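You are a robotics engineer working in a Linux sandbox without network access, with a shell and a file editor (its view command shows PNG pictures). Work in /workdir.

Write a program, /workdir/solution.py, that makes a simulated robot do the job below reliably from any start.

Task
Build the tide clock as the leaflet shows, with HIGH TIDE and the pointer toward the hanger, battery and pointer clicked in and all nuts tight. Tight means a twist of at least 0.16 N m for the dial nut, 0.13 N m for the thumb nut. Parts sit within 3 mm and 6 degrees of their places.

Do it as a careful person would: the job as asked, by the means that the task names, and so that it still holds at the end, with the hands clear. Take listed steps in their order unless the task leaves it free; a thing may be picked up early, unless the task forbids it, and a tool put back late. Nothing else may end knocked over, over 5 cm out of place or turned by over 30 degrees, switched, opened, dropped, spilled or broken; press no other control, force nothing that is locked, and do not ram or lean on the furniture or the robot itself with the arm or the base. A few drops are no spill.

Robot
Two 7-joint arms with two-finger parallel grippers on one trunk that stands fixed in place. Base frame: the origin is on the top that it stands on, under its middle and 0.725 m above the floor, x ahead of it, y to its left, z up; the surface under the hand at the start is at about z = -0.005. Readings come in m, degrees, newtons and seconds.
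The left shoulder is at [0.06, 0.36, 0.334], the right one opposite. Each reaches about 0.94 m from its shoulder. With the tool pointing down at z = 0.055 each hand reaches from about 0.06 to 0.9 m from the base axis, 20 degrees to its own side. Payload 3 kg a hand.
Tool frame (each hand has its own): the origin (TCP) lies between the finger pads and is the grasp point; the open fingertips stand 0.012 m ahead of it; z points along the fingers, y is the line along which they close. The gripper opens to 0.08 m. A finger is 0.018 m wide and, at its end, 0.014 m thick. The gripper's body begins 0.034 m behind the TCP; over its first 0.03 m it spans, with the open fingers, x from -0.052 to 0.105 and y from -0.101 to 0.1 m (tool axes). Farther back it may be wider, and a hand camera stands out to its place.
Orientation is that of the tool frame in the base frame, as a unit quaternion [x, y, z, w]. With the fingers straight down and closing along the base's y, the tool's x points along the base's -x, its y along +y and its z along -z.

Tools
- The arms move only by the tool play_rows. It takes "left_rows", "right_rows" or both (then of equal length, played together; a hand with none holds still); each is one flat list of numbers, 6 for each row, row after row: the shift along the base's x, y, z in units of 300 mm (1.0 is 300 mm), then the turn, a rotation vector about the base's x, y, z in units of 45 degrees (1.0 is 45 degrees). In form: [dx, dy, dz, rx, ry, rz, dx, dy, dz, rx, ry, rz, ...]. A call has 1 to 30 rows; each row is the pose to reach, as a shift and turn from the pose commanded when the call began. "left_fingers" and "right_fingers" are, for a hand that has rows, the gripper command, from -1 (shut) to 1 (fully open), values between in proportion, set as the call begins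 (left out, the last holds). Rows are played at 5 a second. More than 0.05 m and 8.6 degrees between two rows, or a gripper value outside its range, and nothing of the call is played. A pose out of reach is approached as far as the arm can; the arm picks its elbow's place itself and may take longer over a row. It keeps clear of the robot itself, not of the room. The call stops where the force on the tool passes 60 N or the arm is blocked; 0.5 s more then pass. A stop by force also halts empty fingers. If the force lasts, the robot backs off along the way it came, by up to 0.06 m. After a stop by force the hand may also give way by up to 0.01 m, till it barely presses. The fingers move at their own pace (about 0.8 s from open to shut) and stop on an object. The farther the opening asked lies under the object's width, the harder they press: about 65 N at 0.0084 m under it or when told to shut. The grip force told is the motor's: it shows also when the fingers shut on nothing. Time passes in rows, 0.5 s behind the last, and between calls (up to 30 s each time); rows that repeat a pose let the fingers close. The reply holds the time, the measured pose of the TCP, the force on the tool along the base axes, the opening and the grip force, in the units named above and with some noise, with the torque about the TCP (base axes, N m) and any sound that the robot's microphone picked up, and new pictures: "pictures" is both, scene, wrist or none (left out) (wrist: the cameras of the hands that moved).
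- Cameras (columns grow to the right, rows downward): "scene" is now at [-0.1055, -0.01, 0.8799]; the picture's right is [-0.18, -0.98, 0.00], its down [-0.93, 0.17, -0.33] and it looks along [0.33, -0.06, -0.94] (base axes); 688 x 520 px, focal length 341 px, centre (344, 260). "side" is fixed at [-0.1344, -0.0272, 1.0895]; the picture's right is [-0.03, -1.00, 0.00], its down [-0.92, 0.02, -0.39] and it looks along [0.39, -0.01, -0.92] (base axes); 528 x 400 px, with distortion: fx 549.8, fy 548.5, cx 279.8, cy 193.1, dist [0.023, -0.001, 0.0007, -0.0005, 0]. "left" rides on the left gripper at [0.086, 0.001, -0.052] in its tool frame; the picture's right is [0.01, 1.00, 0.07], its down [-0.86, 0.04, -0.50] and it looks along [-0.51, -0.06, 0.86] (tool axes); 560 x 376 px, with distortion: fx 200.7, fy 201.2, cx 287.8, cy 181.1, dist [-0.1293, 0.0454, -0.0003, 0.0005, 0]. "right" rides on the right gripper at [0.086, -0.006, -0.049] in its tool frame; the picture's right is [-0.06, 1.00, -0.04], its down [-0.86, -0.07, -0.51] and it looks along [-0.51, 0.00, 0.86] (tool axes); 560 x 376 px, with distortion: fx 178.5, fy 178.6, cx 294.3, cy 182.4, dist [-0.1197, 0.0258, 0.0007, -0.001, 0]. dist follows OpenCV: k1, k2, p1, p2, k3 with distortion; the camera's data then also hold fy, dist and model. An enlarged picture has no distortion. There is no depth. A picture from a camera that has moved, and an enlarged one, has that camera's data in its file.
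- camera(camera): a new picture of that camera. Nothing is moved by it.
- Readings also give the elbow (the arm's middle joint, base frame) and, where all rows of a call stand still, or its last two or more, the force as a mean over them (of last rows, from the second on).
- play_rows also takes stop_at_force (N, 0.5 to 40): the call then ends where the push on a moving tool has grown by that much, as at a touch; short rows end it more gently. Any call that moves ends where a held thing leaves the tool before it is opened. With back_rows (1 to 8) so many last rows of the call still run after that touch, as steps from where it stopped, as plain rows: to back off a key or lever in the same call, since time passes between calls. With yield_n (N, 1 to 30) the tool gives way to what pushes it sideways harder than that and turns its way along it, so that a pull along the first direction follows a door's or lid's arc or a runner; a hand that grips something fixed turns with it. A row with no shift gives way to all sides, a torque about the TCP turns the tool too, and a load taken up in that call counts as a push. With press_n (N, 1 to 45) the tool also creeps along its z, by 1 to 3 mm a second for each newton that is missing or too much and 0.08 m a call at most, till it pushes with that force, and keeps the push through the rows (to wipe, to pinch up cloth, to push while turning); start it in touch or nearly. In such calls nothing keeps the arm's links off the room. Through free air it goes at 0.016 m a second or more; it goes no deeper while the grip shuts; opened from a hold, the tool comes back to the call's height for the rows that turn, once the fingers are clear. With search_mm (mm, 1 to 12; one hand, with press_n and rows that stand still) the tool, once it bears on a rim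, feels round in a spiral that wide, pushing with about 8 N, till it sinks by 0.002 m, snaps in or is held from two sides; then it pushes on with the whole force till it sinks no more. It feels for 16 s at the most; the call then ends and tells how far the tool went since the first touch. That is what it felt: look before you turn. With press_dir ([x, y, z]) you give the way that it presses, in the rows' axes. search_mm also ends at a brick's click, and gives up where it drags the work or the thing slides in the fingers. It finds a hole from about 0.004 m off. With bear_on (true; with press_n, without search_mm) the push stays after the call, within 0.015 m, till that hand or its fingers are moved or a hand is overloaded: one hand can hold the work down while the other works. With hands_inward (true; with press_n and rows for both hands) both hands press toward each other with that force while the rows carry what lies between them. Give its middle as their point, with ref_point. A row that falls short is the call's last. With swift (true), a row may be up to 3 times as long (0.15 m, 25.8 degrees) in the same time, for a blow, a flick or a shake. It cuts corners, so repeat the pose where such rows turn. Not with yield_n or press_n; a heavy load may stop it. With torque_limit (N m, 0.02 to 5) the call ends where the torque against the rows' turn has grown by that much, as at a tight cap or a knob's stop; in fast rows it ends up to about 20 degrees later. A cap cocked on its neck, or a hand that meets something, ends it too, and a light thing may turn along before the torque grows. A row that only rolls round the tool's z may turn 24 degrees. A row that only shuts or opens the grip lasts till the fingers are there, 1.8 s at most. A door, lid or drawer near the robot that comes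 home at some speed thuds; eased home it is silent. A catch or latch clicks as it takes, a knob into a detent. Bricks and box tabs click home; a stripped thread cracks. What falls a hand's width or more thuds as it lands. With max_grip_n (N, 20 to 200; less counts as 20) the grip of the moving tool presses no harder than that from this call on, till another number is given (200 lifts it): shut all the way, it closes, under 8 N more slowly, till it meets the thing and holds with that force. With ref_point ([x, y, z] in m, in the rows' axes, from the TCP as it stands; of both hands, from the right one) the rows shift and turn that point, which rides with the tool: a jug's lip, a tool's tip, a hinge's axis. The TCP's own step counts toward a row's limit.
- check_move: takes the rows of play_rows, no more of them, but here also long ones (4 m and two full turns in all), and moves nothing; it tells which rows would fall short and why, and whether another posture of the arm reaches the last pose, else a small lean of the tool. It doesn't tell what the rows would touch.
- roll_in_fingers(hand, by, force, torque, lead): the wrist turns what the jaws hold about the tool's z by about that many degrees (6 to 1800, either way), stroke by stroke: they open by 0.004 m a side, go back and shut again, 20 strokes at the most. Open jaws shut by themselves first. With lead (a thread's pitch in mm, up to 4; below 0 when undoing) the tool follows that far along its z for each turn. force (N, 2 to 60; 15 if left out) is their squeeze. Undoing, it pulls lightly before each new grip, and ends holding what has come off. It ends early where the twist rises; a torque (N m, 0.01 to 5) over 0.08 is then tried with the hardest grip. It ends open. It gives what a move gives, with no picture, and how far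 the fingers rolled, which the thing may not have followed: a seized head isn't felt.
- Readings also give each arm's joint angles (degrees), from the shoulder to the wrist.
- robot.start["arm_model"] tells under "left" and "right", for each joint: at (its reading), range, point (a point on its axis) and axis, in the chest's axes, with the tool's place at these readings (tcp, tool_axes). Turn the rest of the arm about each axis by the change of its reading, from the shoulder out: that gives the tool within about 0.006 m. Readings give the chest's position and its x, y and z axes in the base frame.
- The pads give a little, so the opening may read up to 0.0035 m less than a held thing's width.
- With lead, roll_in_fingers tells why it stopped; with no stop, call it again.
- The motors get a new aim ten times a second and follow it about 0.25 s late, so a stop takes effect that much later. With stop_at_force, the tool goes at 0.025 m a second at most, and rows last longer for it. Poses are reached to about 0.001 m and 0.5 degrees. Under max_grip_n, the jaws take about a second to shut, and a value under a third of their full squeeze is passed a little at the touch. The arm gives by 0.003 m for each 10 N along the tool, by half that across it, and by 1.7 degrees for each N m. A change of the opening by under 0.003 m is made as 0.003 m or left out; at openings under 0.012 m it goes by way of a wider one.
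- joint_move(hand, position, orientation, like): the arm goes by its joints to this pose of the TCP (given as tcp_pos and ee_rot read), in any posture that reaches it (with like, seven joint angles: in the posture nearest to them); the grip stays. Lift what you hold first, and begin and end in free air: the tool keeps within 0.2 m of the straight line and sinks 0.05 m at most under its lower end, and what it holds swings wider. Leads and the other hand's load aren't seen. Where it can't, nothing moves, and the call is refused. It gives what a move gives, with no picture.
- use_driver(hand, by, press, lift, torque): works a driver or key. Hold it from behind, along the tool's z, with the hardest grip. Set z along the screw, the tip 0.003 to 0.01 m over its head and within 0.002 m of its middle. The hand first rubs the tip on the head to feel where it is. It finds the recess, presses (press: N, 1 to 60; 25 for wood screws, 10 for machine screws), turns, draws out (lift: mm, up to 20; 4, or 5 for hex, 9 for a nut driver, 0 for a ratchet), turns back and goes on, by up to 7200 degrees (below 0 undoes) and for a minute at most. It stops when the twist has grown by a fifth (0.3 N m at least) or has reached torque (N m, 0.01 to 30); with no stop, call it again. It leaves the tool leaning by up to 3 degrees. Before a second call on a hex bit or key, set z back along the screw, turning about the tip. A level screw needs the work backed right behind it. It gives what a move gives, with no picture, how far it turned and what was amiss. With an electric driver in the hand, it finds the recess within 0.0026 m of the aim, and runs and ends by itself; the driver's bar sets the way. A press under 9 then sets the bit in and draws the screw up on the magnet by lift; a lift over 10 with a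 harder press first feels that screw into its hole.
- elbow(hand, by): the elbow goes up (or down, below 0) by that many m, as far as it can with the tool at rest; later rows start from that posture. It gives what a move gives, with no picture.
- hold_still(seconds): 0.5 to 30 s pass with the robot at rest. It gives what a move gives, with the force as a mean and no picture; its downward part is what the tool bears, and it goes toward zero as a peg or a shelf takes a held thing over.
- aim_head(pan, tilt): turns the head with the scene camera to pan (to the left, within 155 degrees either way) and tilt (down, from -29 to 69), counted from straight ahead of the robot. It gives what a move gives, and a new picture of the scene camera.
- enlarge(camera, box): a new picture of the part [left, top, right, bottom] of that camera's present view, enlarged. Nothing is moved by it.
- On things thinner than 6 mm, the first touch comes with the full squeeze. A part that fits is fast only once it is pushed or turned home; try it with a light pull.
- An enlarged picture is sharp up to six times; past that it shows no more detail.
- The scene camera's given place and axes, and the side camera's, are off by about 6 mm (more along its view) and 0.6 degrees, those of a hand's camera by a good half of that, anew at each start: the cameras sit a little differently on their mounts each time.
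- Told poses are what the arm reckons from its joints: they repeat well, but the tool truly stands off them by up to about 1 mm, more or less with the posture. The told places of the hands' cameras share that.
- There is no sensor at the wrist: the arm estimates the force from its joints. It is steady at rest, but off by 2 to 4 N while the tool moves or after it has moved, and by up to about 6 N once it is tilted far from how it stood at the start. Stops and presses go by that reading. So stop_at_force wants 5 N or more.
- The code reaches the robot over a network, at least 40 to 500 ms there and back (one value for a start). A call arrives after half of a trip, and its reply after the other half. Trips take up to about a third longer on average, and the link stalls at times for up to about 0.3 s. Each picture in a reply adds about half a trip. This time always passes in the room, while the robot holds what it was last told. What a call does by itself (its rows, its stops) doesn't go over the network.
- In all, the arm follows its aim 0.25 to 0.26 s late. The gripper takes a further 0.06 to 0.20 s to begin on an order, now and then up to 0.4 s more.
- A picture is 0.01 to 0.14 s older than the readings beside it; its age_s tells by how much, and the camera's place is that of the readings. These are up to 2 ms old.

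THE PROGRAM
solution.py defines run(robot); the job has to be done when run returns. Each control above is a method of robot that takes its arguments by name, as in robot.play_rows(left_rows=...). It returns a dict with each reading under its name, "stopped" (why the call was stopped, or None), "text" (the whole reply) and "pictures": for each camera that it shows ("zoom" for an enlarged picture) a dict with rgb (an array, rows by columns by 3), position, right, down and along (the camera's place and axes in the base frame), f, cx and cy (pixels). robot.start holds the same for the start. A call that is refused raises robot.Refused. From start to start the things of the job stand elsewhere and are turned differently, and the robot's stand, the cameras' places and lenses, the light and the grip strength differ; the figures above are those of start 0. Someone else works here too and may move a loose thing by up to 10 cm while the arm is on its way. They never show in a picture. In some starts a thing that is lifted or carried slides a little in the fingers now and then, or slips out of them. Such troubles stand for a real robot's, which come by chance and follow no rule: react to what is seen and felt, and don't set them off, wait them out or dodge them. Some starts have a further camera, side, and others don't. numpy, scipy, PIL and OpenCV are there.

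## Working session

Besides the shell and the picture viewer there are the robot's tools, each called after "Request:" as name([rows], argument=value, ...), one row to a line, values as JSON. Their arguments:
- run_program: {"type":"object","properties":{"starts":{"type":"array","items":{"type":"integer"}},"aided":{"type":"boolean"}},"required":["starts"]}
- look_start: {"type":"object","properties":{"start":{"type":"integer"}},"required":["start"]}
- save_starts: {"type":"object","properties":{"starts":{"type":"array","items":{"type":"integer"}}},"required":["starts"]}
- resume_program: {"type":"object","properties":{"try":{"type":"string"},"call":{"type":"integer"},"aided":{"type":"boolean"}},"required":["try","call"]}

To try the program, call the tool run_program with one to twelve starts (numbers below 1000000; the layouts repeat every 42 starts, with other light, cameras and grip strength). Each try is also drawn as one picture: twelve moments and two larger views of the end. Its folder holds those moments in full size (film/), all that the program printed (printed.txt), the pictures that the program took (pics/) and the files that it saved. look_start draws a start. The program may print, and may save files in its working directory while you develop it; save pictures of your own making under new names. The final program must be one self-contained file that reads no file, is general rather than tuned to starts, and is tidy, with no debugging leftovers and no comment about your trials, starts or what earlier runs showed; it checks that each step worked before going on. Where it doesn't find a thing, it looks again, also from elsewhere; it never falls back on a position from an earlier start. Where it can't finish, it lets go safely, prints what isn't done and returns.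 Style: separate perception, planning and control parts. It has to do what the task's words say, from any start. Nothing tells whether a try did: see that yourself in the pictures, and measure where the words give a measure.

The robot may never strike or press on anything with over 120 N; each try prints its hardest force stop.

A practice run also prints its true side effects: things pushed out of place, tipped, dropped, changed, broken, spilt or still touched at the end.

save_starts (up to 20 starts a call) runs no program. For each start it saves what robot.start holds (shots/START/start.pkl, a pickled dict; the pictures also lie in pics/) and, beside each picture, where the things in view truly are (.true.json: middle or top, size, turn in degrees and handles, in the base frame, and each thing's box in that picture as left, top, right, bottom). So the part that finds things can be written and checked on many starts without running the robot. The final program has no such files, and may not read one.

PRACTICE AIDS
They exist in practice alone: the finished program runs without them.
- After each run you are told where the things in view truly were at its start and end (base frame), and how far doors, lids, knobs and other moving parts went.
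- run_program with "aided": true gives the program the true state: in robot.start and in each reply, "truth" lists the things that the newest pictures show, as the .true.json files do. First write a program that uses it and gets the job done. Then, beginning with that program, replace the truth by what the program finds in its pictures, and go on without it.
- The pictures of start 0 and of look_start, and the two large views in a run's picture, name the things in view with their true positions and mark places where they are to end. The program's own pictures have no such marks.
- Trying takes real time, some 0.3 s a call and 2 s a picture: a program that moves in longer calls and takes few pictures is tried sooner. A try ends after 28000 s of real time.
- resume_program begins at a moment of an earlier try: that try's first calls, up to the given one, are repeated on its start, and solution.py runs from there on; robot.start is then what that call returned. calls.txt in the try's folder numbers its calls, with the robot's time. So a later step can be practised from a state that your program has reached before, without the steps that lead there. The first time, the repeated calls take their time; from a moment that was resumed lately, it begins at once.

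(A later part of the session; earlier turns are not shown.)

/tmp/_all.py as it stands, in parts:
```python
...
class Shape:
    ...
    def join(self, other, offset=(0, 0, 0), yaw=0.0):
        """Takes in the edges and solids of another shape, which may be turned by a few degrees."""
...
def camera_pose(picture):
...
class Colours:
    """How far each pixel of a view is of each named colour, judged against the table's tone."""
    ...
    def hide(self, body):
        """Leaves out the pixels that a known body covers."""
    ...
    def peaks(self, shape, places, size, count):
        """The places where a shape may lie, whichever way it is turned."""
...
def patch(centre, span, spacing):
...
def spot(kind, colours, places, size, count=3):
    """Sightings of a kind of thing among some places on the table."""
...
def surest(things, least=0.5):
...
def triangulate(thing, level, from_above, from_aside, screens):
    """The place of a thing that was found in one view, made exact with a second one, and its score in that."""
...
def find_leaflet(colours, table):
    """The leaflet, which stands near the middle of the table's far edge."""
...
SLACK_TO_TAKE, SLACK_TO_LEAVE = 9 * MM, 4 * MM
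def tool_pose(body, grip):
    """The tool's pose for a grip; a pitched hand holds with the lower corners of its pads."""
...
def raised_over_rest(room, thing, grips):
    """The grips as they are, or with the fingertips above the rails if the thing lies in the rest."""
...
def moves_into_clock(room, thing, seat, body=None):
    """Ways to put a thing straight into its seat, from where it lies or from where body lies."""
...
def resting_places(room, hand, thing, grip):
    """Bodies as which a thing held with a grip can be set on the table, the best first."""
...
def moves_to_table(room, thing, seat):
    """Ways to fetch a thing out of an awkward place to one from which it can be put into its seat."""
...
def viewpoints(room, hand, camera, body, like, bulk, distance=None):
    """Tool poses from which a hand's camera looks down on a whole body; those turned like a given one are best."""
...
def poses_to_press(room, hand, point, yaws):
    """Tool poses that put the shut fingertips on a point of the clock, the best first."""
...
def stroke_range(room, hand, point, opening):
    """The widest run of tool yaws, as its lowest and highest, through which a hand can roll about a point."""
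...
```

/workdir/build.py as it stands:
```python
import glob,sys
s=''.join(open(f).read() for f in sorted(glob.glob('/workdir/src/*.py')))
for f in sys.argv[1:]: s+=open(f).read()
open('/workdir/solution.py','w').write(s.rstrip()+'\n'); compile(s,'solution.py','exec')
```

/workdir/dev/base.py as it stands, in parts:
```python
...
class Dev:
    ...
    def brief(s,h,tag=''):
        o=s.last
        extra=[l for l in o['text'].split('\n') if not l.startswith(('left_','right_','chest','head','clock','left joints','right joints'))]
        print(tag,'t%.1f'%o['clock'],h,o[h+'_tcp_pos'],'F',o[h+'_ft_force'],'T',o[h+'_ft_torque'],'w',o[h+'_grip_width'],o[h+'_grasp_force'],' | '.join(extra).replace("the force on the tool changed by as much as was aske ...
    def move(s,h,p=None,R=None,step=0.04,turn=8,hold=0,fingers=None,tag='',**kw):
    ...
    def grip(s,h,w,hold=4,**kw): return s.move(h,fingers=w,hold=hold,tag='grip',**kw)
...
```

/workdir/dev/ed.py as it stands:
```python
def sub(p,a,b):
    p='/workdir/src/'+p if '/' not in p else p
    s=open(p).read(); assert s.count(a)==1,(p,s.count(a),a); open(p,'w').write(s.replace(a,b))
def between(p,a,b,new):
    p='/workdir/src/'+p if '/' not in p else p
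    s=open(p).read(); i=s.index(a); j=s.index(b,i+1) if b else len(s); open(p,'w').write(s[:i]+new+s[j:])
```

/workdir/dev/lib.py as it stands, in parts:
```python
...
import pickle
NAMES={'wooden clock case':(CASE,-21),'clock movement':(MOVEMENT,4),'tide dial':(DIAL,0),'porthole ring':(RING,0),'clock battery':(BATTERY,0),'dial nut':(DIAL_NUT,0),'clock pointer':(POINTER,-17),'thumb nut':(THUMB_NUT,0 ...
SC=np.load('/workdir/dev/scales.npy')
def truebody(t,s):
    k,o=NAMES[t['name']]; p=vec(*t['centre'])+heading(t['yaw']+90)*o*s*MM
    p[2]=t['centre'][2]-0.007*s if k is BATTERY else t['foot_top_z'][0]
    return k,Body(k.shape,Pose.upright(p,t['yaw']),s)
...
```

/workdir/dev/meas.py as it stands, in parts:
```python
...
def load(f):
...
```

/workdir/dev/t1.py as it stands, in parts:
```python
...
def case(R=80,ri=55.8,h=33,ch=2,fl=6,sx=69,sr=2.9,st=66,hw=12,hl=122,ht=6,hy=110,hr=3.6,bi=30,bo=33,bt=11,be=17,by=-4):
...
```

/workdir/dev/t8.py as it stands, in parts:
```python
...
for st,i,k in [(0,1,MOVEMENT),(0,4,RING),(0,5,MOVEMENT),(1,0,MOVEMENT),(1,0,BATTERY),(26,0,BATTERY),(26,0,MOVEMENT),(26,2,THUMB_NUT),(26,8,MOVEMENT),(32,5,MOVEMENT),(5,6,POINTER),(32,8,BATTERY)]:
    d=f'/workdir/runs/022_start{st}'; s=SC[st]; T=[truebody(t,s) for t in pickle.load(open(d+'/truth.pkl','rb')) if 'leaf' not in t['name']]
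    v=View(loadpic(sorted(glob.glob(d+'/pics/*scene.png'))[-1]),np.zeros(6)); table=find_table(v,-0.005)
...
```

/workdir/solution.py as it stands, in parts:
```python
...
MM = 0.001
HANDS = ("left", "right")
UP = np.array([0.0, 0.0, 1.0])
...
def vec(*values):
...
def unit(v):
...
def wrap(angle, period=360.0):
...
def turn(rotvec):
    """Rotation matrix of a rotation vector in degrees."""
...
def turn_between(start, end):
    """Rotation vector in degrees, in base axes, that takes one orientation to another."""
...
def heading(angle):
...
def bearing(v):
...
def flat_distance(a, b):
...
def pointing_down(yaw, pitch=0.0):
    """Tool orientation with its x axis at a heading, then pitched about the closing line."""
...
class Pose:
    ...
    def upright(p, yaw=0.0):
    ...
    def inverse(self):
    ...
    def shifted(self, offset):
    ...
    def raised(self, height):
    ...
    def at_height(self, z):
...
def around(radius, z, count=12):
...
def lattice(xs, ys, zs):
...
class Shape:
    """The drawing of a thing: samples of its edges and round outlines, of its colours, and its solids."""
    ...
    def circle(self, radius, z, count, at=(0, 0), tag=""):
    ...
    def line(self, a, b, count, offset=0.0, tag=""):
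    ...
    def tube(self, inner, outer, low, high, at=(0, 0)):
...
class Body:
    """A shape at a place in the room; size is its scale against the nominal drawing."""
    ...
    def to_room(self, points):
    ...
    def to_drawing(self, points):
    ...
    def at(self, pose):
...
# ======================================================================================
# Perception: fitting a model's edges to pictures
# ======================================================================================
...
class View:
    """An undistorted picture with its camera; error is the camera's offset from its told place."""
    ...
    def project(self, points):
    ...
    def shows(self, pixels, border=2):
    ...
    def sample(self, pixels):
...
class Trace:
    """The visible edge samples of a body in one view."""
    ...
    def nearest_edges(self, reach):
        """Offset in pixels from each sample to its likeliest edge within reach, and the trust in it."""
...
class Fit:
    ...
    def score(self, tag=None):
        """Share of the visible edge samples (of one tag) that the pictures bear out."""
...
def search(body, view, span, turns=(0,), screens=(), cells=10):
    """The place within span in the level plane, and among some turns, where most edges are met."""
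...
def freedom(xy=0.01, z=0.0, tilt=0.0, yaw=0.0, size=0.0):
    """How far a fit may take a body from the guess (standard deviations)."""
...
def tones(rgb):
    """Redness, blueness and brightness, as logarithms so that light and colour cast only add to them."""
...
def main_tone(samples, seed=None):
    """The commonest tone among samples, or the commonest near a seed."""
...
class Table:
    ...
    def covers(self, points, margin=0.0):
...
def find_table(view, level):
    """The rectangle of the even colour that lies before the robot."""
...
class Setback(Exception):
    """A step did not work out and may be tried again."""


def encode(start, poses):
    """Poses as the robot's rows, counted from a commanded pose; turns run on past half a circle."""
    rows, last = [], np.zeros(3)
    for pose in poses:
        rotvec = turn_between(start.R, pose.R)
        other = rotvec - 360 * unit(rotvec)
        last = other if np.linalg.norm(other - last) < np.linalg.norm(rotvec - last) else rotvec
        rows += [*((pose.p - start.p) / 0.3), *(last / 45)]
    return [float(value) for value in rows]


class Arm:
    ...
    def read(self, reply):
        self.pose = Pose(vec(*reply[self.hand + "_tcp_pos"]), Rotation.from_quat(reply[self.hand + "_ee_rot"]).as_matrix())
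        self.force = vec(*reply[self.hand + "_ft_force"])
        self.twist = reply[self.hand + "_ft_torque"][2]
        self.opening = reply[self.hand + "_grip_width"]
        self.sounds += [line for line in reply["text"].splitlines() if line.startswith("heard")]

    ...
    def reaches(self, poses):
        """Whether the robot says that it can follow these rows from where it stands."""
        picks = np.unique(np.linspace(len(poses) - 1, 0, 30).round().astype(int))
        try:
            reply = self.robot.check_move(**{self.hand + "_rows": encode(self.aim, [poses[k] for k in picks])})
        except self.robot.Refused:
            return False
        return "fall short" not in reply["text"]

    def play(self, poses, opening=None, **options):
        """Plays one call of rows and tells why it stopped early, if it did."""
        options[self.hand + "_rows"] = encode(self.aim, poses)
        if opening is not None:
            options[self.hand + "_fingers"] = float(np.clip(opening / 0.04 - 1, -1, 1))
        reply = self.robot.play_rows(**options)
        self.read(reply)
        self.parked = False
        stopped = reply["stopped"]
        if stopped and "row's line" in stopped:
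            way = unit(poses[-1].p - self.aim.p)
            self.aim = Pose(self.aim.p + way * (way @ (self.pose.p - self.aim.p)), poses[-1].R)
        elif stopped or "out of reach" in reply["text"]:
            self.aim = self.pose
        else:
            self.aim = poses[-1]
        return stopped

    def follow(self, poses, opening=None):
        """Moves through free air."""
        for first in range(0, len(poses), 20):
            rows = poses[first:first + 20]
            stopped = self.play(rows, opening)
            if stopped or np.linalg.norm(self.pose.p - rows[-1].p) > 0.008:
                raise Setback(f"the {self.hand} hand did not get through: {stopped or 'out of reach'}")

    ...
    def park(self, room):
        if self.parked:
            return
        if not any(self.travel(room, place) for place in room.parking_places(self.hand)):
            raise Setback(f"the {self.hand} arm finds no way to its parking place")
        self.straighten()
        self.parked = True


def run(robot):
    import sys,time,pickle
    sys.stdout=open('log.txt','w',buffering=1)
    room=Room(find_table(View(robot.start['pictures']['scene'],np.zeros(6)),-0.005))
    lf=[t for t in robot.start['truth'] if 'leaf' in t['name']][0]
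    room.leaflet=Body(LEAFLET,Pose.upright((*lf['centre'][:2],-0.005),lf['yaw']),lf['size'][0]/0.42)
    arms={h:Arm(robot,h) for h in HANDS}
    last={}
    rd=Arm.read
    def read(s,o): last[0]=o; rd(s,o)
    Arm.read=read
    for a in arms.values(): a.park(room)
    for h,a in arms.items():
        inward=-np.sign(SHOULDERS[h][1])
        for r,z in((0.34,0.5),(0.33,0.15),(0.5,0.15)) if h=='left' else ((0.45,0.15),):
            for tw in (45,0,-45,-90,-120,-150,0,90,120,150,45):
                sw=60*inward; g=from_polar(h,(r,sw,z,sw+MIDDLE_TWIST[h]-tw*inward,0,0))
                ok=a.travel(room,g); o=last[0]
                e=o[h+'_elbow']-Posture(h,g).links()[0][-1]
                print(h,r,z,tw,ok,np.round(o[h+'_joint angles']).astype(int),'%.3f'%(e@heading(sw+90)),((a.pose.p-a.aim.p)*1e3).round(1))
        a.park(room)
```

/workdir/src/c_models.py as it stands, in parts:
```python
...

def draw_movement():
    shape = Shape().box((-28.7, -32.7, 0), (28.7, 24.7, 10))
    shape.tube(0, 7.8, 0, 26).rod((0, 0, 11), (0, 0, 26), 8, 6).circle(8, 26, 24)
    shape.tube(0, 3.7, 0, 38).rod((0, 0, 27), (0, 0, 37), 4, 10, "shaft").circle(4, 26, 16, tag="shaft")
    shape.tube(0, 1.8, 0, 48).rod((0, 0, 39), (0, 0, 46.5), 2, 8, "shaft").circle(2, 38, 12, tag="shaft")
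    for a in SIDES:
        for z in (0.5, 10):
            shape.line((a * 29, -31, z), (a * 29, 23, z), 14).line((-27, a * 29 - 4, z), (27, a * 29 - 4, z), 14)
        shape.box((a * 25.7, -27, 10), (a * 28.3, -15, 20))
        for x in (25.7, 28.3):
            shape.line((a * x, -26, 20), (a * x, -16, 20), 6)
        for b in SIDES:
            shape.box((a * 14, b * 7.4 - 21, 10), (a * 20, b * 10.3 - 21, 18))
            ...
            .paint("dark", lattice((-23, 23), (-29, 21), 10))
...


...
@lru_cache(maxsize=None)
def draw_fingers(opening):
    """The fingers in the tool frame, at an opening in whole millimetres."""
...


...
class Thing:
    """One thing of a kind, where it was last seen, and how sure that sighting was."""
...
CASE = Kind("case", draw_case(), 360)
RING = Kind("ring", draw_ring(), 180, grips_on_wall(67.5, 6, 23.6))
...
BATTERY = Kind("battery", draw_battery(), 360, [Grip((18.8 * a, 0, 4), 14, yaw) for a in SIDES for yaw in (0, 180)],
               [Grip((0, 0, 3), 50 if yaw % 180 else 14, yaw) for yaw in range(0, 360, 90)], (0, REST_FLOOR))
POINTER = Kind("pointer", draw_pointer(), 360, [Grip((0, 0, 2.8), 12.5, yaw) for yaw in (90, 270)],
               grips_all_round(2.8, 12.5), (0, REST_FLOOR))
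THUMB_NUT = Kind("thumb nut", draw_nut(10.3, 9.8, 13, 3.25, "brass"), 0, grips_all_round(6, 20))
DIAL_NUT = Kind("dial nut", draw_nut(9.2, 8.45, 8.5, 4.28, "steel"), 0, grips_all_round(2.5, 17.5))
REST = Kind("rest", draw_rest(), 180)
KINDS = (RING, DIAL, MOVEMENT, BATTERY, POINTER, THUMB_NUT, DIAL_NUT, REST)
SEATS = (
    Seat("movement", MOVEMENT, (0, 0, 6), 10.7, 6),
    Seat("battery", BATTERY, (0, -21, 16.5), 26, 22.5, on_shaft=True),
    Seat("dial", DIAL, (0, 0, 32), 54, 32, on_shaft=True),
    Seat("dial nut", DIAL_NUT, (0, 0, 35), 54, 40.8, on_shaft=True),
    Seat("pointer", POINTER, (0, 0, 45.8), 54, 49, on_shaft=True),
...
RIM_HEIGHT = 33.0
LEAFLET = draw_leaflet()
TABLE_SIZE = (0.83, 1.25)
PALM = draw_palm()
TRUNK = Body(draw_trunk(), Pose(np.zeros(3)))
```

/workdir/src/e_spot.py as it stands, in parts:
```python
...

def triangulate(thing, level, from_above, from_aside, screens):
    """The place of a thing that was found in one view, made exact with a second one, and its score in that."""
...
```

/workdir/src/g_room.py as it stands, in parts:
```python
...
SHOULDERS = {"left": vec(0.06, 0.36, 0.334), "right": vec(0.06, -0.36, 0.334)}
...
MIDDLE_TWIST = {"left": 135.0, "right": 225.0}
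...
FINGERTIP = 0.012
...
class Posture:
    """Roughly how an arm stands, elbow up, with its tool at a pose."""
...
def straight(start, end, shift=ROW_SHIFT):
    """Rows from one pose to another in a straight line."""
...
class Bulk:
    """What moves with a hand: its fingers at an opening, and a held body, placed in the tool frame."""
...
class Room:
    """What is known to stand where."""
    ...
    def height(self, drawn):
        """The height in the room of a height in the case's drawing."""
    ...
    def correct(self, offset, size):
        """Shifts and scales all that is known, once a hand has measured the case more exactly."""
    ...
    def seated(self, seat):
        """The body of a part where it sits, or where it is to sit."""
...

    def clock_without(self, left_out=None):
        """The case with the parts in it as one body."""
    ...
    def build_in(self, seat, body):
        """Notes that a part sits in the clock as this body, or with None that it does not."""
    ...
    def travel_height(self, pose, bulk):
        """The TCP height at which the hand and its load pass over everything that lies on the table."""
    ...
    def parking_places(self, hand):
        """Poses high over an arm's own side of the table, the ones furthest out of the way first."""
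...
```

```bash
cd /workdir && cat > src/k_arm.py <<'E'
# ======================================================================================
# Control: arms and cameras
# ======================================================================================

GIVE = 0.3 * MM  # how far an arm yields along its tool for each newton
TOUCH_FORCE = 6.0
ROLL_STEP = 23.5


class Setback(Exception):
    """A step did not work out and may be tried again."""


class Camera:
    """A camera on a carrier. error is how it truly sits on its mount, tone how the table looks to it."""

    def __init__(self, robot, name, picture, carrier):
        self.robot, self.name = robot, name
        self.mount = carrier.inverse() @ camera_pose(picture)
        self.frame = vec(*picture["rgb"].shape[1::-1])
        self.focal, self.centre = picture["f"], vec(picture["cx"], picture["cy"])
        self.bend = picture.get("dist", (0, 0))[:2]
        self.half_angle = math.degrees(math.atan2(min(self.centre[1], self.frame[1] - self.centre[1]), self.focal))
        self.error = np.zeros(6)
        self.tone = None

    def box(self, carrier, points, margin):
        """The part of the picture that holds some points and a margin round them."""
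        local = (carrier @ self.mount).local(points)
        depth = np.maximum(local[:, 2:], 0.03)
        flat = local[:, :2] / depth
        square = np.minimum((flat ** 2).sum(axis=1, keepdims=True), 2.5)
        pixels = flat * (1 + self.bend[0] * square + self.bend[1] * square ** 2) * self.focal + self.centre
        low = np.clip((pixels - margin * self.focal / depth).min(axis=0), 0, self.frame)
        high = np.clip((pixels + margin * self.focal / depth).max(axis=0), 0, self.frame)
        sides = self.frame * max(*((high - low) / self.frame), 1 / 6)
        corner = np.clip((low + high - sides) / 2, 0, self.frame - sides)
        return *corner, *(corner + sides)

    def look(self, carrier, points=None, margin=0.0):
        box = (0, 0, *self.frame) if points is None else self.box(carrier, points, margin)
        reply = self.robot.enlarge(camera=self.name, box=[int(value) for value in box])
        return View(reply["pictures"]["zoom"], self.error)


def encode(start, poses):
    """Poses as the robot's rows, counted from a commanded pose; turns run on past half a circle."""
    rows, last = [], np.zeros(3)
    for pose in poses:
        rotvec = turn_between(start.R, pose.R)
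        other = rotvec - 360 * unit(rotvec)
        last = other if np.linalg.norm(other - last) < np.linalg.norm(rotvec - last) else rotvec
        rows += [*((pose.p - start.p) / 0.3), *(last / 45)]
    return [float(value) for value in rows]


class Arm:
    """One arm with its gripper and camera. aim is the pose last commanded, pose the one last measured.

    load is the thing in the fingers, with its body placed in the tool frame.
    """

    def __init__(self, robot, hand, room):
        self.robot, self.hand, self.room = robot, hand, room
        self.sounds = ""
        self.read(robot.start)
        self.aim = self.pose
        self.camera = Camera(robot, hand, robot.start["pictures"][hand], self.pose)
        self.load = None
        self.parked = False
        self.calibrated = False

    def read(self, reply):
        self.pose = Pose(vec(*reply[self.hand + "_tcp_pos"]), Rotation.from_quat(reply[self.hand + "_ee_rot"]).as_matrix())
        self.elbow = vec(*reply[self.hand + "_elbow"])
        self.twist = reply[self.hand + "_ft_torque"][2]
        self.opening = reply[self.hand + "_grip_width"]
        self.sounds += " ".join(line for line in reply["text"].splitlines() if line.startswith("heard"))

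    @property
    def bulk(self):
        return Bulk(self.opening, self.load and self.load.body)

    @property
    def fingers(self):
        return Body(draw_fingers(round(self.opening / MM)), self.pose)

    @property
    def carried(self):
        return self.load.body.at(self.pose @ self.load.body.pose)

    @property
    def screens(self):
        return [self.fingers, self.carried] if self.load else [self.fingers]

    def look(self, points=None, margin=0.0):
        return self.camera.look(self.pose, points, margin)

    def reaches(self, poses):
        """Whether the robot says that it can follow these rows from where it stands."""
        lowest = int(np.argmin([pose.p[2] for pose in poses]))
        picks = sorted({lowest, *np.linspace(len(poses) - 1, 0, 29).round().astype(int)})
        try:
            reply = self.robot.check_move(**{self.hand + "_rows": encode(self.aim, [poses[k] for k in picks])})
        except self.robot.Refused:
            return False
        return "fall short" not in reply["text"]

    def play(self, poses, opening=None, **options):
        """Plays one call of rows and tells why it stopped early, if it did."""
        options[self.hand + "_rows"] = encode(self.aim, poses)
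        if opening is not None:
            options[self.hand + "_fingers"] = float(np.clip(opening / 0.04 - 1, -1, 1))
        reply = self.robot.play_rows(**options)
        self.read(reply)
        self.parked = False
        stopped = reply["stopped"]
        if stopped and "row's line" in stopped:
            way = unit(poses[-1].p - self.aim.p)
            self.aim = Pose(self.aim.p + way * (way @ (self.pose.p - self.aim.p)), poses[-1].R)
        elif stopped or "out of reach" in reply["text"]:
            self.aim = self.pose
        else:
            self.aim = poses[-1]
        return stopped

    def set_fingers(self, opening):
        self.play([self.aim], opening)

    def raise_elbow(self):
        """Brings back an elbow that has drifted aside, and tells how far it then is from the walls."""
        posture = Posture(self.hand, self.aim)
        aside = abs((self.elbow - posture.shoulder) @ heading(posture.swing + 90))
        if aside > (0.04 if self.room.walls.distance(self.elbow[None], 1.0)[0] < 0.3 else 0.12):
            self.read(self.robot.elbow(hand=self.hand, by=0.3))
        return self.room.walls.distance(self.elbow[None], 1.0)[0]

    def follow(self, poses, opening=None):
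        """Moves through free air."""
        stopped = self.play(poses, opening)
        if stopped or np.linalg.norm(self.pose.p - poses[-1].p) > 0.006:
            raise Setback(f"the {self.hand} hand did not get through: {stopped or 'out of reach'}")

    def go(self, goal, opening=None):
        self.follow(straight(self.aim, goal, 0.025), opening)

    def way(self, goal, bulk, then=()):
        """Rows that lead to a pose clear of the room, if the robot can follow them and some more."""
        routes = itertools.islice(self.room.routes(self.hand, self.aim, goal, bulk), 6)
        return next((rows for rows in routes if self.reaches([*rows, *then])), None)

    def travel(self, goal, opening=None):
        """Goes to a pose by a clear way, in short legs while the elbow is near a wall; tells if there was a way."""
        slack = self.raise_elbow()
        rows = self.way(goal, replace(self.bulk, opening=max(self.opening, opening or 0)))
        if not rows:
            return False
        while True:
            count = int(np.clip((slack - 0.12) / 0.015, 5, 24))
            self.follow(rows[:count], opening)
            rows = rows[count:]
            if not rows:
                return True
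            slack = self.raise_elbow()

    def rise(self, extra=0.0):
        self.go(self.aim.at_height(max(self.aim.p[2], self.room.travel_height(self.aim, self.bulk) + extra)))

    def park(self):
        """Takes the arm out of the way of the other one and of the head's view, with its elbow straight up."""
        if self.parked:
            return
        if not any(self.travel(place) for place in self.room.parking_places(self.hand)):
            raise Setback(f"the {self.hand} arm finds no way to its parking place")
        swing = Posture(self.hand, self.aim).swing * -np.sign(SHOULDERS[self.hand][1])
        self.read(self.robot.joint_move(hand=self.hand, position=self.aim.p.tolist(),
                                        orientation=Rotation.from_matrix(self.aim.R).as_quat().tolist(),
                                        like=[float(swing), -35, 0, 121, 0, 94, 0]))
        self.parked = True

    def bear_down(self, force):
        """Aims so far under the tool that the arm's give presses with a force; tells whether something bears it."""
        depth = force * GIVE
        self.play(straight(self.aim, self.aim.at_height(self.pose.p[2] - depth), 2 * MM))
        return self.pose.p[2] - self.aim.p[2] > 0.55 * depth

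    def ease_off(self):
        self.play([self.aim.at_height(self.pose.p[2])])

    def feel_down(self, z, step=1.5 * MM):
        """Lowers the tool gently toward a height, and tells whether it came to bear on something."""
        while self.aim.p[2] > z + 0.1 * MM:
            stopped = self.play(straight(self.aim, self.aim.at_height(z), step)[:30], stop_at_force=TOUCH_FORCE)
            if stopped and "force" not in stopped:
                raise Setback(f"the {self.hand} hand was stopped on its way down: {stopped}")
            if (stopped or self.pose.p[2] > self.aim.p[2] + 0.8 * MM) and self.bear_down(TOUCH_FORCE):
                return True
        return False

    def roll(self, angle, first=(), last=(), opening=None):
        """Rolls the upright tool, anticlockwise from above, between some steps given as shifts."""
        count = math.ceil(abs(angle) / ROLL_STEP)
        steps = ([np.r_[shift, 0, 0, 0] for shift in first] + [vec(0, 0, 0, 0, 0, angle / max(count, 1))] * count
                 + [np.r_[shift, 0, 0, 0] for shift in last])
        stopped = self.play(list(itertools.accumulate(steps, Pose.nudged, initial=self.aim))[1:], opening)
        if stopped:
            raise Setback(f"the {self.hand} hand was stopped while turning: {stopped}")


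E
cat > src/m_look.py <<'E'
# ======================================================================================
# Control: looking
# ======================================================================================

ORIGIN = Pose(np.zeros(3))
HEAD_TILES = list(itertools.product(((-0.1, 0.36), (0.26, 0.78)), ((-0.68, 0.08), (-0.08, 0.64))))
OUT_OF_THE_HEADS_SIGHT = [(0.19, -0.47), (0.33, -0.54), (0.11, 0.0), (0.19, 0.47), (0.33, 0.54)]
SEARCH_DISC = Shape().circle(100, 0, 16).tube(0, 100, 0, 1)


class Lookout:
    """Takes the pictures that keep the room's map true, and lets one arm at a time into the room."""

    def __init__(self, robot, room, arms):
        self.robot, self.room, self.arms = robot, room, arms
        self.head = None
        self.doubts = []

    def colours(self, camera, view, screens=()):
        room = self.room
        places = room.table.places(0.008)
        places = places[view.shows(view.project(places))]
        for body in room.fixtures + [thing.body for thing in room.things]:
            places = places[body.distance(places + UP * 0.002) > 0.012]
        if len(places) > 20:
            camera.tone = main_tone(tones(view.sample(view.project(places))), camera.tone)
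        tone = main_tone(tones(view.smooth[::8, ::8]).reshape(-1, 3)) if camera.tone is None else camera.tone
        return Colours(view, tone, [*room.fixtures, *screens])

    def missing(self, kind):
        wanted = 1 if kind is REST else sum(seat.kind is kind and seat not in self.room.fitted for seat in SEATS)
        return wanted - sum(thing.kind is kind for thing in self.room.loose)

    def gather(self, pictures):
        """Adds the missing loose things that some pictures show, the large ones first."""
        room, places = self.room, self.room.table.places(0.003)
        for kind in KINDS:
            if self.missing(kind) <= 0:
                continue
            seen = [thing for colours in pictures for thing in spot(kind, colours, places, room.size)]
            for thing, doubt in itertools.product(seen, self.doubts):
                if doubt.kind is kind and flat_distance(doubt.body.pose.p, thing.body.pose.p) < 0.02:
                    thing.score *= 0.85
            while self.missing(kind) > 0 and (best := surest(seen)):
                room.loose.append(best)
                seen = [thing for thing in seen if flat_distance(thing.body.pose.p, best.body.pose.p) > 0.015]
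                for colours in pictures:
                    colours.hide(best.body)

    def find_clock(self, overview):
        """Finds the case, with whatever is in it, from the head; at first its size is open, too."""
        room = self.room
        kind, sizes = (room.clock.kind, [room.size]) if room.clock else (CASE, [1.0, 0.9, 0.95, 1.05, 1.1])
        seen = []
        for place in overview.peaks(kind.shape, room.table.places(0.006), sizes[0], 3):
            colours = self.colours(self.head, self.head.look(ORIGIN, place[None], 0.15))
            seen += [(thing, colours.view) for size in sizes for thing in spot(kind, colours, patch(place, 0.021, 0.003), size, 1)]
            if surest((thing for thing, _ in seen), 0.75):
                break
        clock = surest(thing for thing, _ in seen)
        if not clock:
            raise Setback("the case is not to be seen")
        if not room.clock:
            clock.body = fit(clock.body, [dict(seen)[clock]], freedom(yaw=3, size=0.03), reach=(2, 1, 0.6)).body
        room.clock, room.size = clock, clock.body.size

    def survey(self):
        """Maps the table anew from the head, with both arms out of the way."""
        room = self.room
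        for arm in self.arms.values():
            arm.park()
        if not self.head:
            self.head = Camera(self.robot, "scene", self.robot.aim_head(pan=0, tilt=69)["pictures"]["scene"], ORIGIN)
        overview = self.colours(self.head, self.head.look(ORIGIN))
        if not room.leaflet:
            room.leaflet = find_leaflet(overview, room.table)
            overview.hide(room.leaflet)
        self.find_clock(overview)
        room.loose = []
        self.gather([self.colours(self.head, self.head.look(ORIGIN, lattice(xs, ys, room.level)), [room.clock.body])
                     for xs, ys in HEAD_TILES])

    def search_table(self, kind):
        """Looks over the table with the hands' cameras until a missing thing turns up."""
        room = self.room
        places = np.vstack([[(x, y, room.level) for x, y in OUT_OF_THE_HEADS_SIGHT],
                            *(lattice((0.05, 0.22, 0.39, 0.56), y, room.level) for y in np.arange(-0.54, 0.55, 0.18))])
        for place in places[room.table.covers(places, -0.04)]:
            if any(fixture.distance(place[None] + UP * 0.01)[0] < 0 for fixture in room.fixtures):
                continue
            arm = self.use("left" if place[1] > 0.01 else "right")
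            disc = Body(SEARCH_DISC, Pose(place))
            if self.hover_over(arm, disc, arm.aim):
                screens = arm.screens + [thing.body for thing in room.things]
                self.gather([self.colours(arm.camera, arm.look(disc.edges, 0.02), screens)])
            if any(thing.kind is kind for thing in room.loose):
                return

    def find(self, kind):
        if not any(thing.kind is kind for thing in self.room.loose):
            self.search_table(kind)
        thing = surest((thing for thing in self.room.loose if thing.kind is kind), 0)
        if not thing:
            raise Setback(f"the {kind.name} is nowhere to be seen")
        return thing

    def use(self, hand):
        """Gives the room to one arm."""
        arm = self.arms[hand]
        for other in self.arms.values():
            if other is not arm:
                other.park()
        if not arm.calibrated:
            self.calibrate(arm)
        return arm

    def hover_over(self, arm, body, like, opening=None, distance=None):
        bulk = replace(arm.bulk, opening=opening or arm.opening)
        poses = viewpoints(self.room, arm.hand, arm.camera, body, like, bulk, distance)
        return any(arm.travel(pose, opening) for pose in itertools.islice(poses, 10))

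    def find_again(self, arm, thing, view, span):
        """Tells whether a view shows a thing within a span of its known place, and notes where."""
        room = self.room
        colours = self.colours(arm.camera, view, arm.screens + [other.body for other in room.things if other is not thing])
        found = surest(spot(thing.kind, colours, patch(thing.body.pose.at_height(room.level).p, span, 0.003), room.size, 2), 0.45)
        if found:
            thing.body, thing.score = found.body, found.score
        return bool(found)

    def study(self, arm, thing, like, opening=None):
        """Looks down on a thing from close by, following it if it has been moved, and returns that view."""
        for _ in range(3):
            if not self.hover_over(arm, thing.body, like, opening):
                raise Setback(f"the {arm.hand} hand cannot get a look at the {thing.kind.name}")
            view = arm.look(thing.body.edges, 0.022)
            if self.find_again(arm, thing, view, 0.021):
                return view
            if not self.find_again(arm, thing, arm.look(), 0.135):
                break
        self.doubts.append(thing)
        raise Setback(f"the {thing.kind.name} is not where it was seen")

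    def touch_rim(self, arm):
        """The height at which the shut fingers meet the case's rim, or the ring on it, and that height in the drawing."""
        room = self.room
        drawn = RIM_HEIGHT + sum(seat.kind.shape.height for seat in room.fitted if seat.kind is RING)
        for angle in sorted((90, 270, 45, 135, 225, 315), key=lambda a: abs(wrap(a + room.clock.body.pose.yaw, 180)), reverse=True):
            point = room.clock.body.to_room(74 * heading(angle) + UP * drawn)
            for pose in poses_to_press(room, arm.hand, point, room.clock.body.pose.yaw + angle + vec(0, 180)):
                if arm.travel(pose.raised(0.018), 0.0) and arm.feel_down(pose.p[2] - 0.018):
                    return arm.pose.p[2] - FINGERTIP, drawn
        raise Setback(f"the {arm.hand} hand did not meet the case's rim")

    def calibrate(self, arm):
        """Finds how a hand's camera truly sits, and the table's height and the parts' size, on the case."""
        room, clock = self.room, self.room.clock
        known, views = clock.body.pose.p, []
        middle = bearing(known - SHOULDERS[arm.hand]) + MIDDLE_TWIST[arm.hand]
        sense = np.sign(Posture(arm.hand, arm.aim).twist) or 1
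        likes = [Pose(known, pointing_down(middle + sense * twist)) for twist in (110, 20, -70, -130)]
        views.append(self.study(arm, clock, likes[0], 0.0))
        for like, distance in zip(likes[1:], (0.16, 0.24, 0.16)):
            if self.hover_over(arm, clock.body, like, distance=distance):
                views.append(arm.look(clock.body.edges, 0.012))
        mount = (arm.camera.error, vec(0.003, 0.003, 0.005, 0.4, 0.4, 0.4))
        rough = fit(clock.body, views, freedom(z=0.003, yaw=3, size=0.02), reach=(4, 3, 2, 1.2, 0.7), camera=mount)
        clock.body = rough.body
        touched, drawn = self.touch_rim(arm)
        arm.rise()
        views.append(arm.look(clock.body.edges, 0.006))
        found = rough
        for _ in range(2):
            lift = touched - drawn * found.body.size * MM - found.body.pose.p[2]
            error = found.camera_error + np.r_[-lift * arm.camera.mount.R[2], 0, 0, 0]
            found = fit(found.body.at(found.body.pose.raised(lift)), views, freedom(yaw=3, size=0.02),
                        reach=(1, 0.6, 0.35), camera=(error, mount[1]))
        if min(fit(found.body, [view], freedom(xy=0.2 * MM), reach=(0.6,)).score() for view in views) < 0.4:
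            raise Setback("the pictures of the case do not agree")
        offset = found.body.pose.p - known
        if any(other.calibrated for other in self.arms.values()) or np.linalg.norm(offset) > 0.025:
            offset = offset * (0, 0, 1)
        room.correct(offset, found.body.size)
        self.head.error = self.head.error + np.r_[offset @ self.head.mount.R, 0, 0, 0]
        clock.body, arm.camera.error, arm.calibrated = found.body, found.camera_error, True

    def track_clock(self, arm, screens=()):
        """Tells whether the clock is still about where it was, and notes its exact place."""
        clock = self.room.clock
        view, screens = arm.look(clock.body.edges, 0.006), [*arm.screens, *screens]
        body = search(clock.body, view, 3 * MM, (0, -2, 2), screens, cells=4)
        found = fit(body, [view], freedom(z=1 * MM, yaw=2), screens)
        if found.score() < 0.45:
            return False
        clock.body = found.body
        return True

    def line_up(self, arm, seat):
        """Measures, in one picture, how the load sits in the fingers and where the shaft stands in the case."""
        room, carried = self.room, arm.carried
        view = arm.look(np.vstack([carried.edges, room.seated(seat).edges]), 0.008)
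        turning = 3 * bool(seat.kind.symmetry)
        found = fit(carried, [view], freedom(xy=0.5 * MM, z=0.5 * MM, tilt=0.5, yaw=turning), [arm.fingers], reach=(0.8, 0.4, 0.25))
        slid = fit(search(carried, view, 6 * MM, screens=[arm.fingers]), [view],
                   freedom(xy=4 * MM, z=4 * MM, tilt=6, yaw=turning), [arm.fingers], reach=(2, 1.2, 0.8, 0.4, 0.25))
        found = slid if slid.score() > found.score() + 0.12 else found
        arm.load.body = carried.at(arm.pose.inverse() @ found.body.pose)
        if seat.on_shaft:
            movement = fit(room.seated(SEATS[0]), [view], freedom(xy=0.4 * MM),
                           [room.clock_without(SEATS[0]), *arm.screens], reach=(0.6, 0.4, 0.25))
            room.build_in(SEATS[0], movement.body)
        return found.score() > 0.35

    def inspect(self, arm, seat, height):
        """The body of a part that sits in its seat at a height, as seen from above, or None if it is not there."""
        room = self.room
        wanted = room.seated(seat)
        if not self.track_clock(arm, [wanted]):
            self.study(arm, room.clock, arm.aim)
        wanted = room.seated(seat)
        wanted = wanted.at(wanted.pose.at_height(room.clock.body.to_room((0, 0, height))[2]))
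        view, screens = arm.look(wanted.edges, 0.01), [room.clock_without(seat), arm.fingers]
        turns = (0, -3, 3, -6, 6, -9, 9) if seat.kind.symmetry else (0,)
        found = fit(search(wanted, view, 3 * MM, turns, screens, cells=6), [view], freedom(yaw=max(turns)), screens)
        askew = abs(wrap(found.body.pose.yaw - wanted.pose.yaw))
        in_place = found.score() > 0.4 and flat_distance(found.body.pose.p, wanted.pose.p) < 2.5 * MM and askew < 4.5
        return found.body if in_place else None

    def watch_turning(self, arm, seat):
        """How far the clock has turned with the nut that the hand is on, in degrees clockwise."""
        room, clock = self.room, self.room.clock
        body, pivot = room.clock_without(seat), Pose(room.seated(seat).pose.p)
        view, screens = arm.look(body.edges, 0.004), [room.seated(seat), arm.fingers]

        def support(trial):
            trace = Trace(trial, view, screens)
            return trace.support(trace.pixels[None], max(1.5, 0.8 * MM * trace.density.mean()))[0]

        trials = [body.at(Pose.upright(pivot.p, angle) @ pivot.inverse() @ body.pose) for angle in np.arange(-30, 4, 1.0)]
        starts = {body, max(trials, key=support)}
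        found = max((fit(start, [view], freedom(z=0.5 * MM, yaw=2), screens) for start in starts), key=Fit.score)
        if found.score() < 0.35:
            raise Setback("the clock has moved away under the hand")
        clock.body = clock.body.at(found.body.pose)
        return wrap(body.pose.yaw - found.body.pose.yaw)

    def gauge_nut(self, arm, seat, advance):
        """How far a nut that should have gone down by advance still stands above its seat."""
        room = self.room
        nut = room.seated(seat)
        view = arm.look(nut.edges, 0.016)
        rest = fit(room.clock_without(seat), [view], freedom(xy=1 * MM), [nut, arm.fingers], reach=(0.8, 0.4, 0.25)).body
        room.clock.body = room.clock.body.at(rest.pose)
        nut = room.seated(seat)
        fits = [fit(nut.at(nut.pose.raised(-drop)), [view], freedom(xy=0.0, z=1 * MM), [rest, arm.fingers], reach=(0.5, 0.3, 0.2))
                for drop in advance + vec(0, -1, 1) * MM]
        room.build_in(seat, max(fits, key=Fit.score).body)
        return room.gap(seat)


E
cat > src/p_job.py <<'E'
# ======================================================================================
# Control: the job
# ======================================================================================

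THREAD_PITCH = 1.0 * MM
LAST_GAP = 0.45 * MM  # from this height above its seat a nut is turned in small steps
RUNNING_FORCE, HOLDING_FORCE, MOST_CLICK_FORCE = 6.0, 30.0, 52.0
TIGHT_TWIST = 0.25
PROBE_OFFSETS = np.vstack([around(0.6, 0, 6), around(1.2, 0, 10), around(1.9, 0, 14)]) * MM
TRIES_PER_STEP = 6


class Builder:
    """Puts the parts into the clock, one at a time."""

    def __init__(self, robot):
        self.robot = robot
        self.room = Room(find_table(View(robot.start["pictures"]["scene"], np.zeros(6)), NOMINAL_LEVEL))
        self.arms = {hand: Arm(robot, hand, self.room) for hand in HANDS}
        self.lookout = Lookout(robot, self.room, self.arms)
        self.move = None

    def candidates(self, thing, seat):
        """Moves for a thing, the best first; a change of hands counts against a move."""
        def cost(move):
            arm = self.arms[move.hand]
            return move.cost + 0.6 * arm.parked + 0.4 * (not arm.calibrated)
        direct = sorted(moves_into_clock(self.room, thing, seat), key=cost)
        yield from (move for move in direct if move.cost < 3)
        yield from moves_to_table(self.room, thing, seat)
        yield from (move for move in direct if move.cost >= 3)

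    def within_reach(self, arm, thing, move):
        bulk = Bulk(move.width + SLACK_TO_TAKE)
        taking, leaving = tool_pose(thing.body, move.grip), tool_pose(move.goal, move.grip)
        onward = next(self.room.routes(arm.hand, taking, leaving, bulk), None)
        return bool(onward and arm.way(taking, bulk, onward))

    def choose(self, thing, seat):
        """A move that the robot can make, planned on a close look by the hand that is to make it, and that look."""
        views, refused = {}, set()
        for _ in range(80):
            move = next((m for m in self.candidates(thing, seat) if (m.hand, m.grip, m.into_clock) not in refused), None)
            if not move:
                break
            arm = self.lookout.use(move.hand)
            if not self.within_reach(arm, thing, move):
                refused.add((move.hand, move.grip, move.into_clock))
            elif arm in views:
                return move, views[arm]
            else:
                views = {arm: self.lookout.study(arm, thing, tool_pose(thing.body, move.grip), move.width + SLACK_TO_TAKE)}
        raise Setback(f"no hand can get at the {thing.kind.name}")

    def holds(self, arm):
        return max(self.move.width - 4.5 * MM, 1 * MM) < arm.opening < self.move.width + 2.5 * MM

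    def take(self, arm, thing, from_above):
        room, move = self.room, self.move
        pose = tool_pose(thing.body, move.grip)
        hover = max(thing.body.top + 0.004 - thing.body.to_room(move.grip.spot)[2], 0.016)
        if not arm.travel(pose.raised(hover), move.width + SLACK_TO_TAKE):
            raise Setback(f"there is no way to the {thing.kind.name}")
        thing.body, score = triangulate(thing, room.level, from_above, arm.look(thing.body.edges, 0.012), arm.screens)
        if score < 0.35:
            raise Setback(f"the {thing.kind.name} is no longer under the hand")
        move.grip = raised_over_rest(room, thing, [move.grip])[0]
        pose = tool_pose(thing.body, move.grip)
        arm.go(pose.at_height(arm.aim.p[2]))
        if arm.feel_down(pose.p[2], 2.5 * MM):
            raise Setback(f"the fingers met something above the {thing.kind.name}")
        arm.set_fingers(0.0)
        if not self.holds(arm):
            raise Setback(f"the fingers did not close on the {thing.kind.name}")
        held = thing.body.at(arm.pose.inverse() @ thing.body.pose)
        arm.load = Thing(thing.kind, held.at(held.pose.shifted(held.to_room(move.grip.spot) * (0, -1, 0))))
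        room.loose.remove(thing)
        arm.rise()

    def let_go(self, arm):
        arm.ease_off()
        arm.set_fingers(self.move.width + SLACK_TO_LEAVE)
        arm.load = None
        arm.rise(0.02)

    def set_down(self, arm, goal):
        """Puts the load on the table."""
        pose = tool_pose(goal, self.move.grip)
        if not arm.travel(pose.raised(0.02)):
            return False
        arm.feel_down(pose.p[2] - 0.006)
        self.room.loose.append(Thing(arm.load.kind, goal))
        self.let_go(arm)
        return True

    def seat_pose(self, arm, seat, height):
        """The tool's pose that holds the load upright over its seat, its foot at a height in the case's drawing."""
        wanted, held = self.room.seated(seat).pose, arm.load.body.pose
        planned, symmetry = self.move.goal.pose.yaw, seat.kind.symmetry
        yaw = planned + wrap(wanted.yaw - planned, symmetry) if symmetry else planned
        foot = wanted.at_height(self.room.clock.body.to_room((0, 0, height))[2]).p
        R = turn((0, 0, yaw)) @ held.R.T if symmetry else pointing_down(yaw + self.move.grip.yaw)
        return Pose(foot - R @ held.p, R)

    def bring_over(self, arm, seat):
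        for _ in range(3):
            if not arm.travel(self.seat_pose(arm, seat, CASE.shape.height).raised(0.018)):
                raise Setback(f"there is no way to the clock with the {seat.name}")
            if self.lookout.track_clock(arm):
                break
            self.lookout.study(arm, self.room.clock, arm.aim)
        else:
            raise Setback("the clock is not under the hand")
        if not self.holds(arm) or not self.lookout.line_up(arm, seat):
            raise Setback(f"the {seat.name} has slipped in the fingers")

    def lower_into(self, arm, seat):
        """Lowers the load until it rests at its landing height, probing round if it stops higher."""
        pose = self.seat_pose(arm, seat, seat.landing)
        deep_enough = pose.p[2] + 1.6 * MM
        arm.go(self.seat_pose(arm, seat, seat.entry).raised(0.004))
        arm.feel_down(pose.p[2] - 2.5 * MM)
        for offset in PROBE_OFFSETS:
            if arm.pose.p[2] < deep_enough:
                return
            caught = arm.pose.p[2]
            arm.follow([arm.aim.at_height(caught + 2 * MM), pose.shifted(offset).at_height(caught + 2 * MM)])
            arm.feel_down(pose.p[2] - 2.5 * MM, 1 * MM)
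        raise Setback(f"the {seat.name} does not go into its place")

    def push_home(self, arm, z):
        """Presses harder and harder until something clicks or the tool is down at a height."""
        for force in np.linspace(10, MOST_CLICK_FORCE, 7):
            if "snap" in arm.sounds or "click" in arm.sounds:
                return True
            arm.bear_down(force)
        return "snap" in arm.sounds or "click" in arm.sounds or arm.pose.p[2] < z + 0.8 * MM

    def press_battery(self, arm, seat):
        room, battery = self.room, self.room.seated(seat)
        for pose in poses_to_press(room, arm.hand, battery.to_room((0, -4, 14)), battery.pose.yaw + vec(90, 270)):
            if arm.travel(pose.raised(0.026), 0.0):
                arm.go(pose.raised(0.01))
                arm.feel_down(pose.p[2] - 0.002)
                clicked = self.push_home(arm, pose.p[2])
                arm.rise(0.02)
                return clicked
        return False

    def tighten(self, arm, seat, span):
        """Turns a nut step by step while holding the clock down with it; tells whether it came tight."""
        arm.set_fingers(0.0)
        arm.bear_down(HOLDING_FORCE)
        twists, tight = [], False
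        for _ in range(int(span / 22.5)):
            arm.roll(-22.5)
            twists.append(arm.twist)
            tight = self.lookout.watch_turning(arm, seat) > 2.5
            if tight or arm.twist - np.median(twists) > TIGHT_TWIST:
                break
        loaded = arm.twist
        arm.ease_off()
        arm.set_fingers(self.move.width + SLACK_TO_TAKE)
        return tight or loaded - arm.twist > TIGHT_TWIST

    def screw_down(self, arm, seat):
        """Runs a nut, which the hand holds on its thread, down stroke by stroke and tightens it."""
        room, still, opening = self.room, np.zeros(3), self.move.width + SLACK_TO_TAKE
        gap, idle_strokes, holding = room.gap(seat), 0, True
        while idle_strokes < 5:
            point = tool_pose(room.seated(seat), self.move.grip).p
            low, high = stroke_range(room, arm.hand, point, opening)
            yaw = Posture(arm.hand, arm.aim).yaw
            if holding:
                back = high - yaw
                arm.ease_off()
                arm.roll(back, first=[still])
            else:
                back = (high - yaw) // 45 * 45
                arm.roll(back, first=[still], last=[point - arm.aim.p], opening=opening)
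            holding, span = False, yaw + back - low
            free = min(span, (gap - LAST_GAP) / THREAD_PITCH * 360)
            advance = max(free, 0) / 360 * THREAD_PITCH
            if free > 40:
                push = UP * RUNNING_FORCE * GIVE
                arm.roll(-free, first=[still, -push], last=[push - UP * advance], opening=0.0)
            elif self.tighten(arm, seat, span):
                return
            before, gap = gap, self.lookout.gauge_nut(arm, seat, advance)
            idle_strokes = 0 if before - gap > max(0.4 * advance, 0.1 * MM) else idle_strokes + 1
        raise Setback(f"the {seat.name} does not go down its thread")

    def fit_part(self, seat):
        room, lookout = self.room, self.lookout
        for _ in range(3):
            thing = lookout.find(seat.kind)
            self.move, view = self.choose(thing, seat)
            arm = self.arms[self.move.hand]
            self.take(arm, thing, view)
            if self.move.into_clock:
                break
            if not self.set_down(arm, self.move.goal):
                raise Setback(f"there is no way to a free place with the {seat.name}")
        else:
            raise Setback(f"the {seat.name} cannot be taken so that it fits")
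        self.bring_over(arm, seat)
        arm.sounds = ""
        self.lower_into(arm, seat)
        clicked = True
        if seat.kind in (DIAL_NUT, THUMB_NUT):
            room.build_in(seat, room.seated(seat).at(room.seated(seat).pose.at_height(arm.carried.pose.p[2])))
            arm.load = None
            self.screw_down(arm, seat)
        elif seat.kind is POINTER:
            clicked = self.push_home(arm, self.seat_pose(arm, seat, seat.place[2]).p[2])
        self.let_go(arm)
        if seat.kind is BATTERY:
            clicked = self.press_battery(arm, seat)
        room.build_in(seat, lookout.inspect(arm, seat, seat.place[2]))
        if seat not in room.fitted or not clicked:
            raise Setback(f"the {seat.name} does not sit as it should")

    def free_hands(self):
        """Leaves both hands empty, open and above the table."""
        for arm in self.arms.values():
            if arm.parked:
                continue
            if arm.load and self.holds(arm):
                arm.rise()
                goals = resting_places(self.room, arm.hand, arm.load, self.move.grip)
                any(self.set_down(arm, goal) for goal in itertools.islice(goals, 8))
            elif self.move:
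                self.let_go(arm)

    def attempt(self, step):
        """Does a step, starting over with a new survey after a setback; tells whether it got done."""
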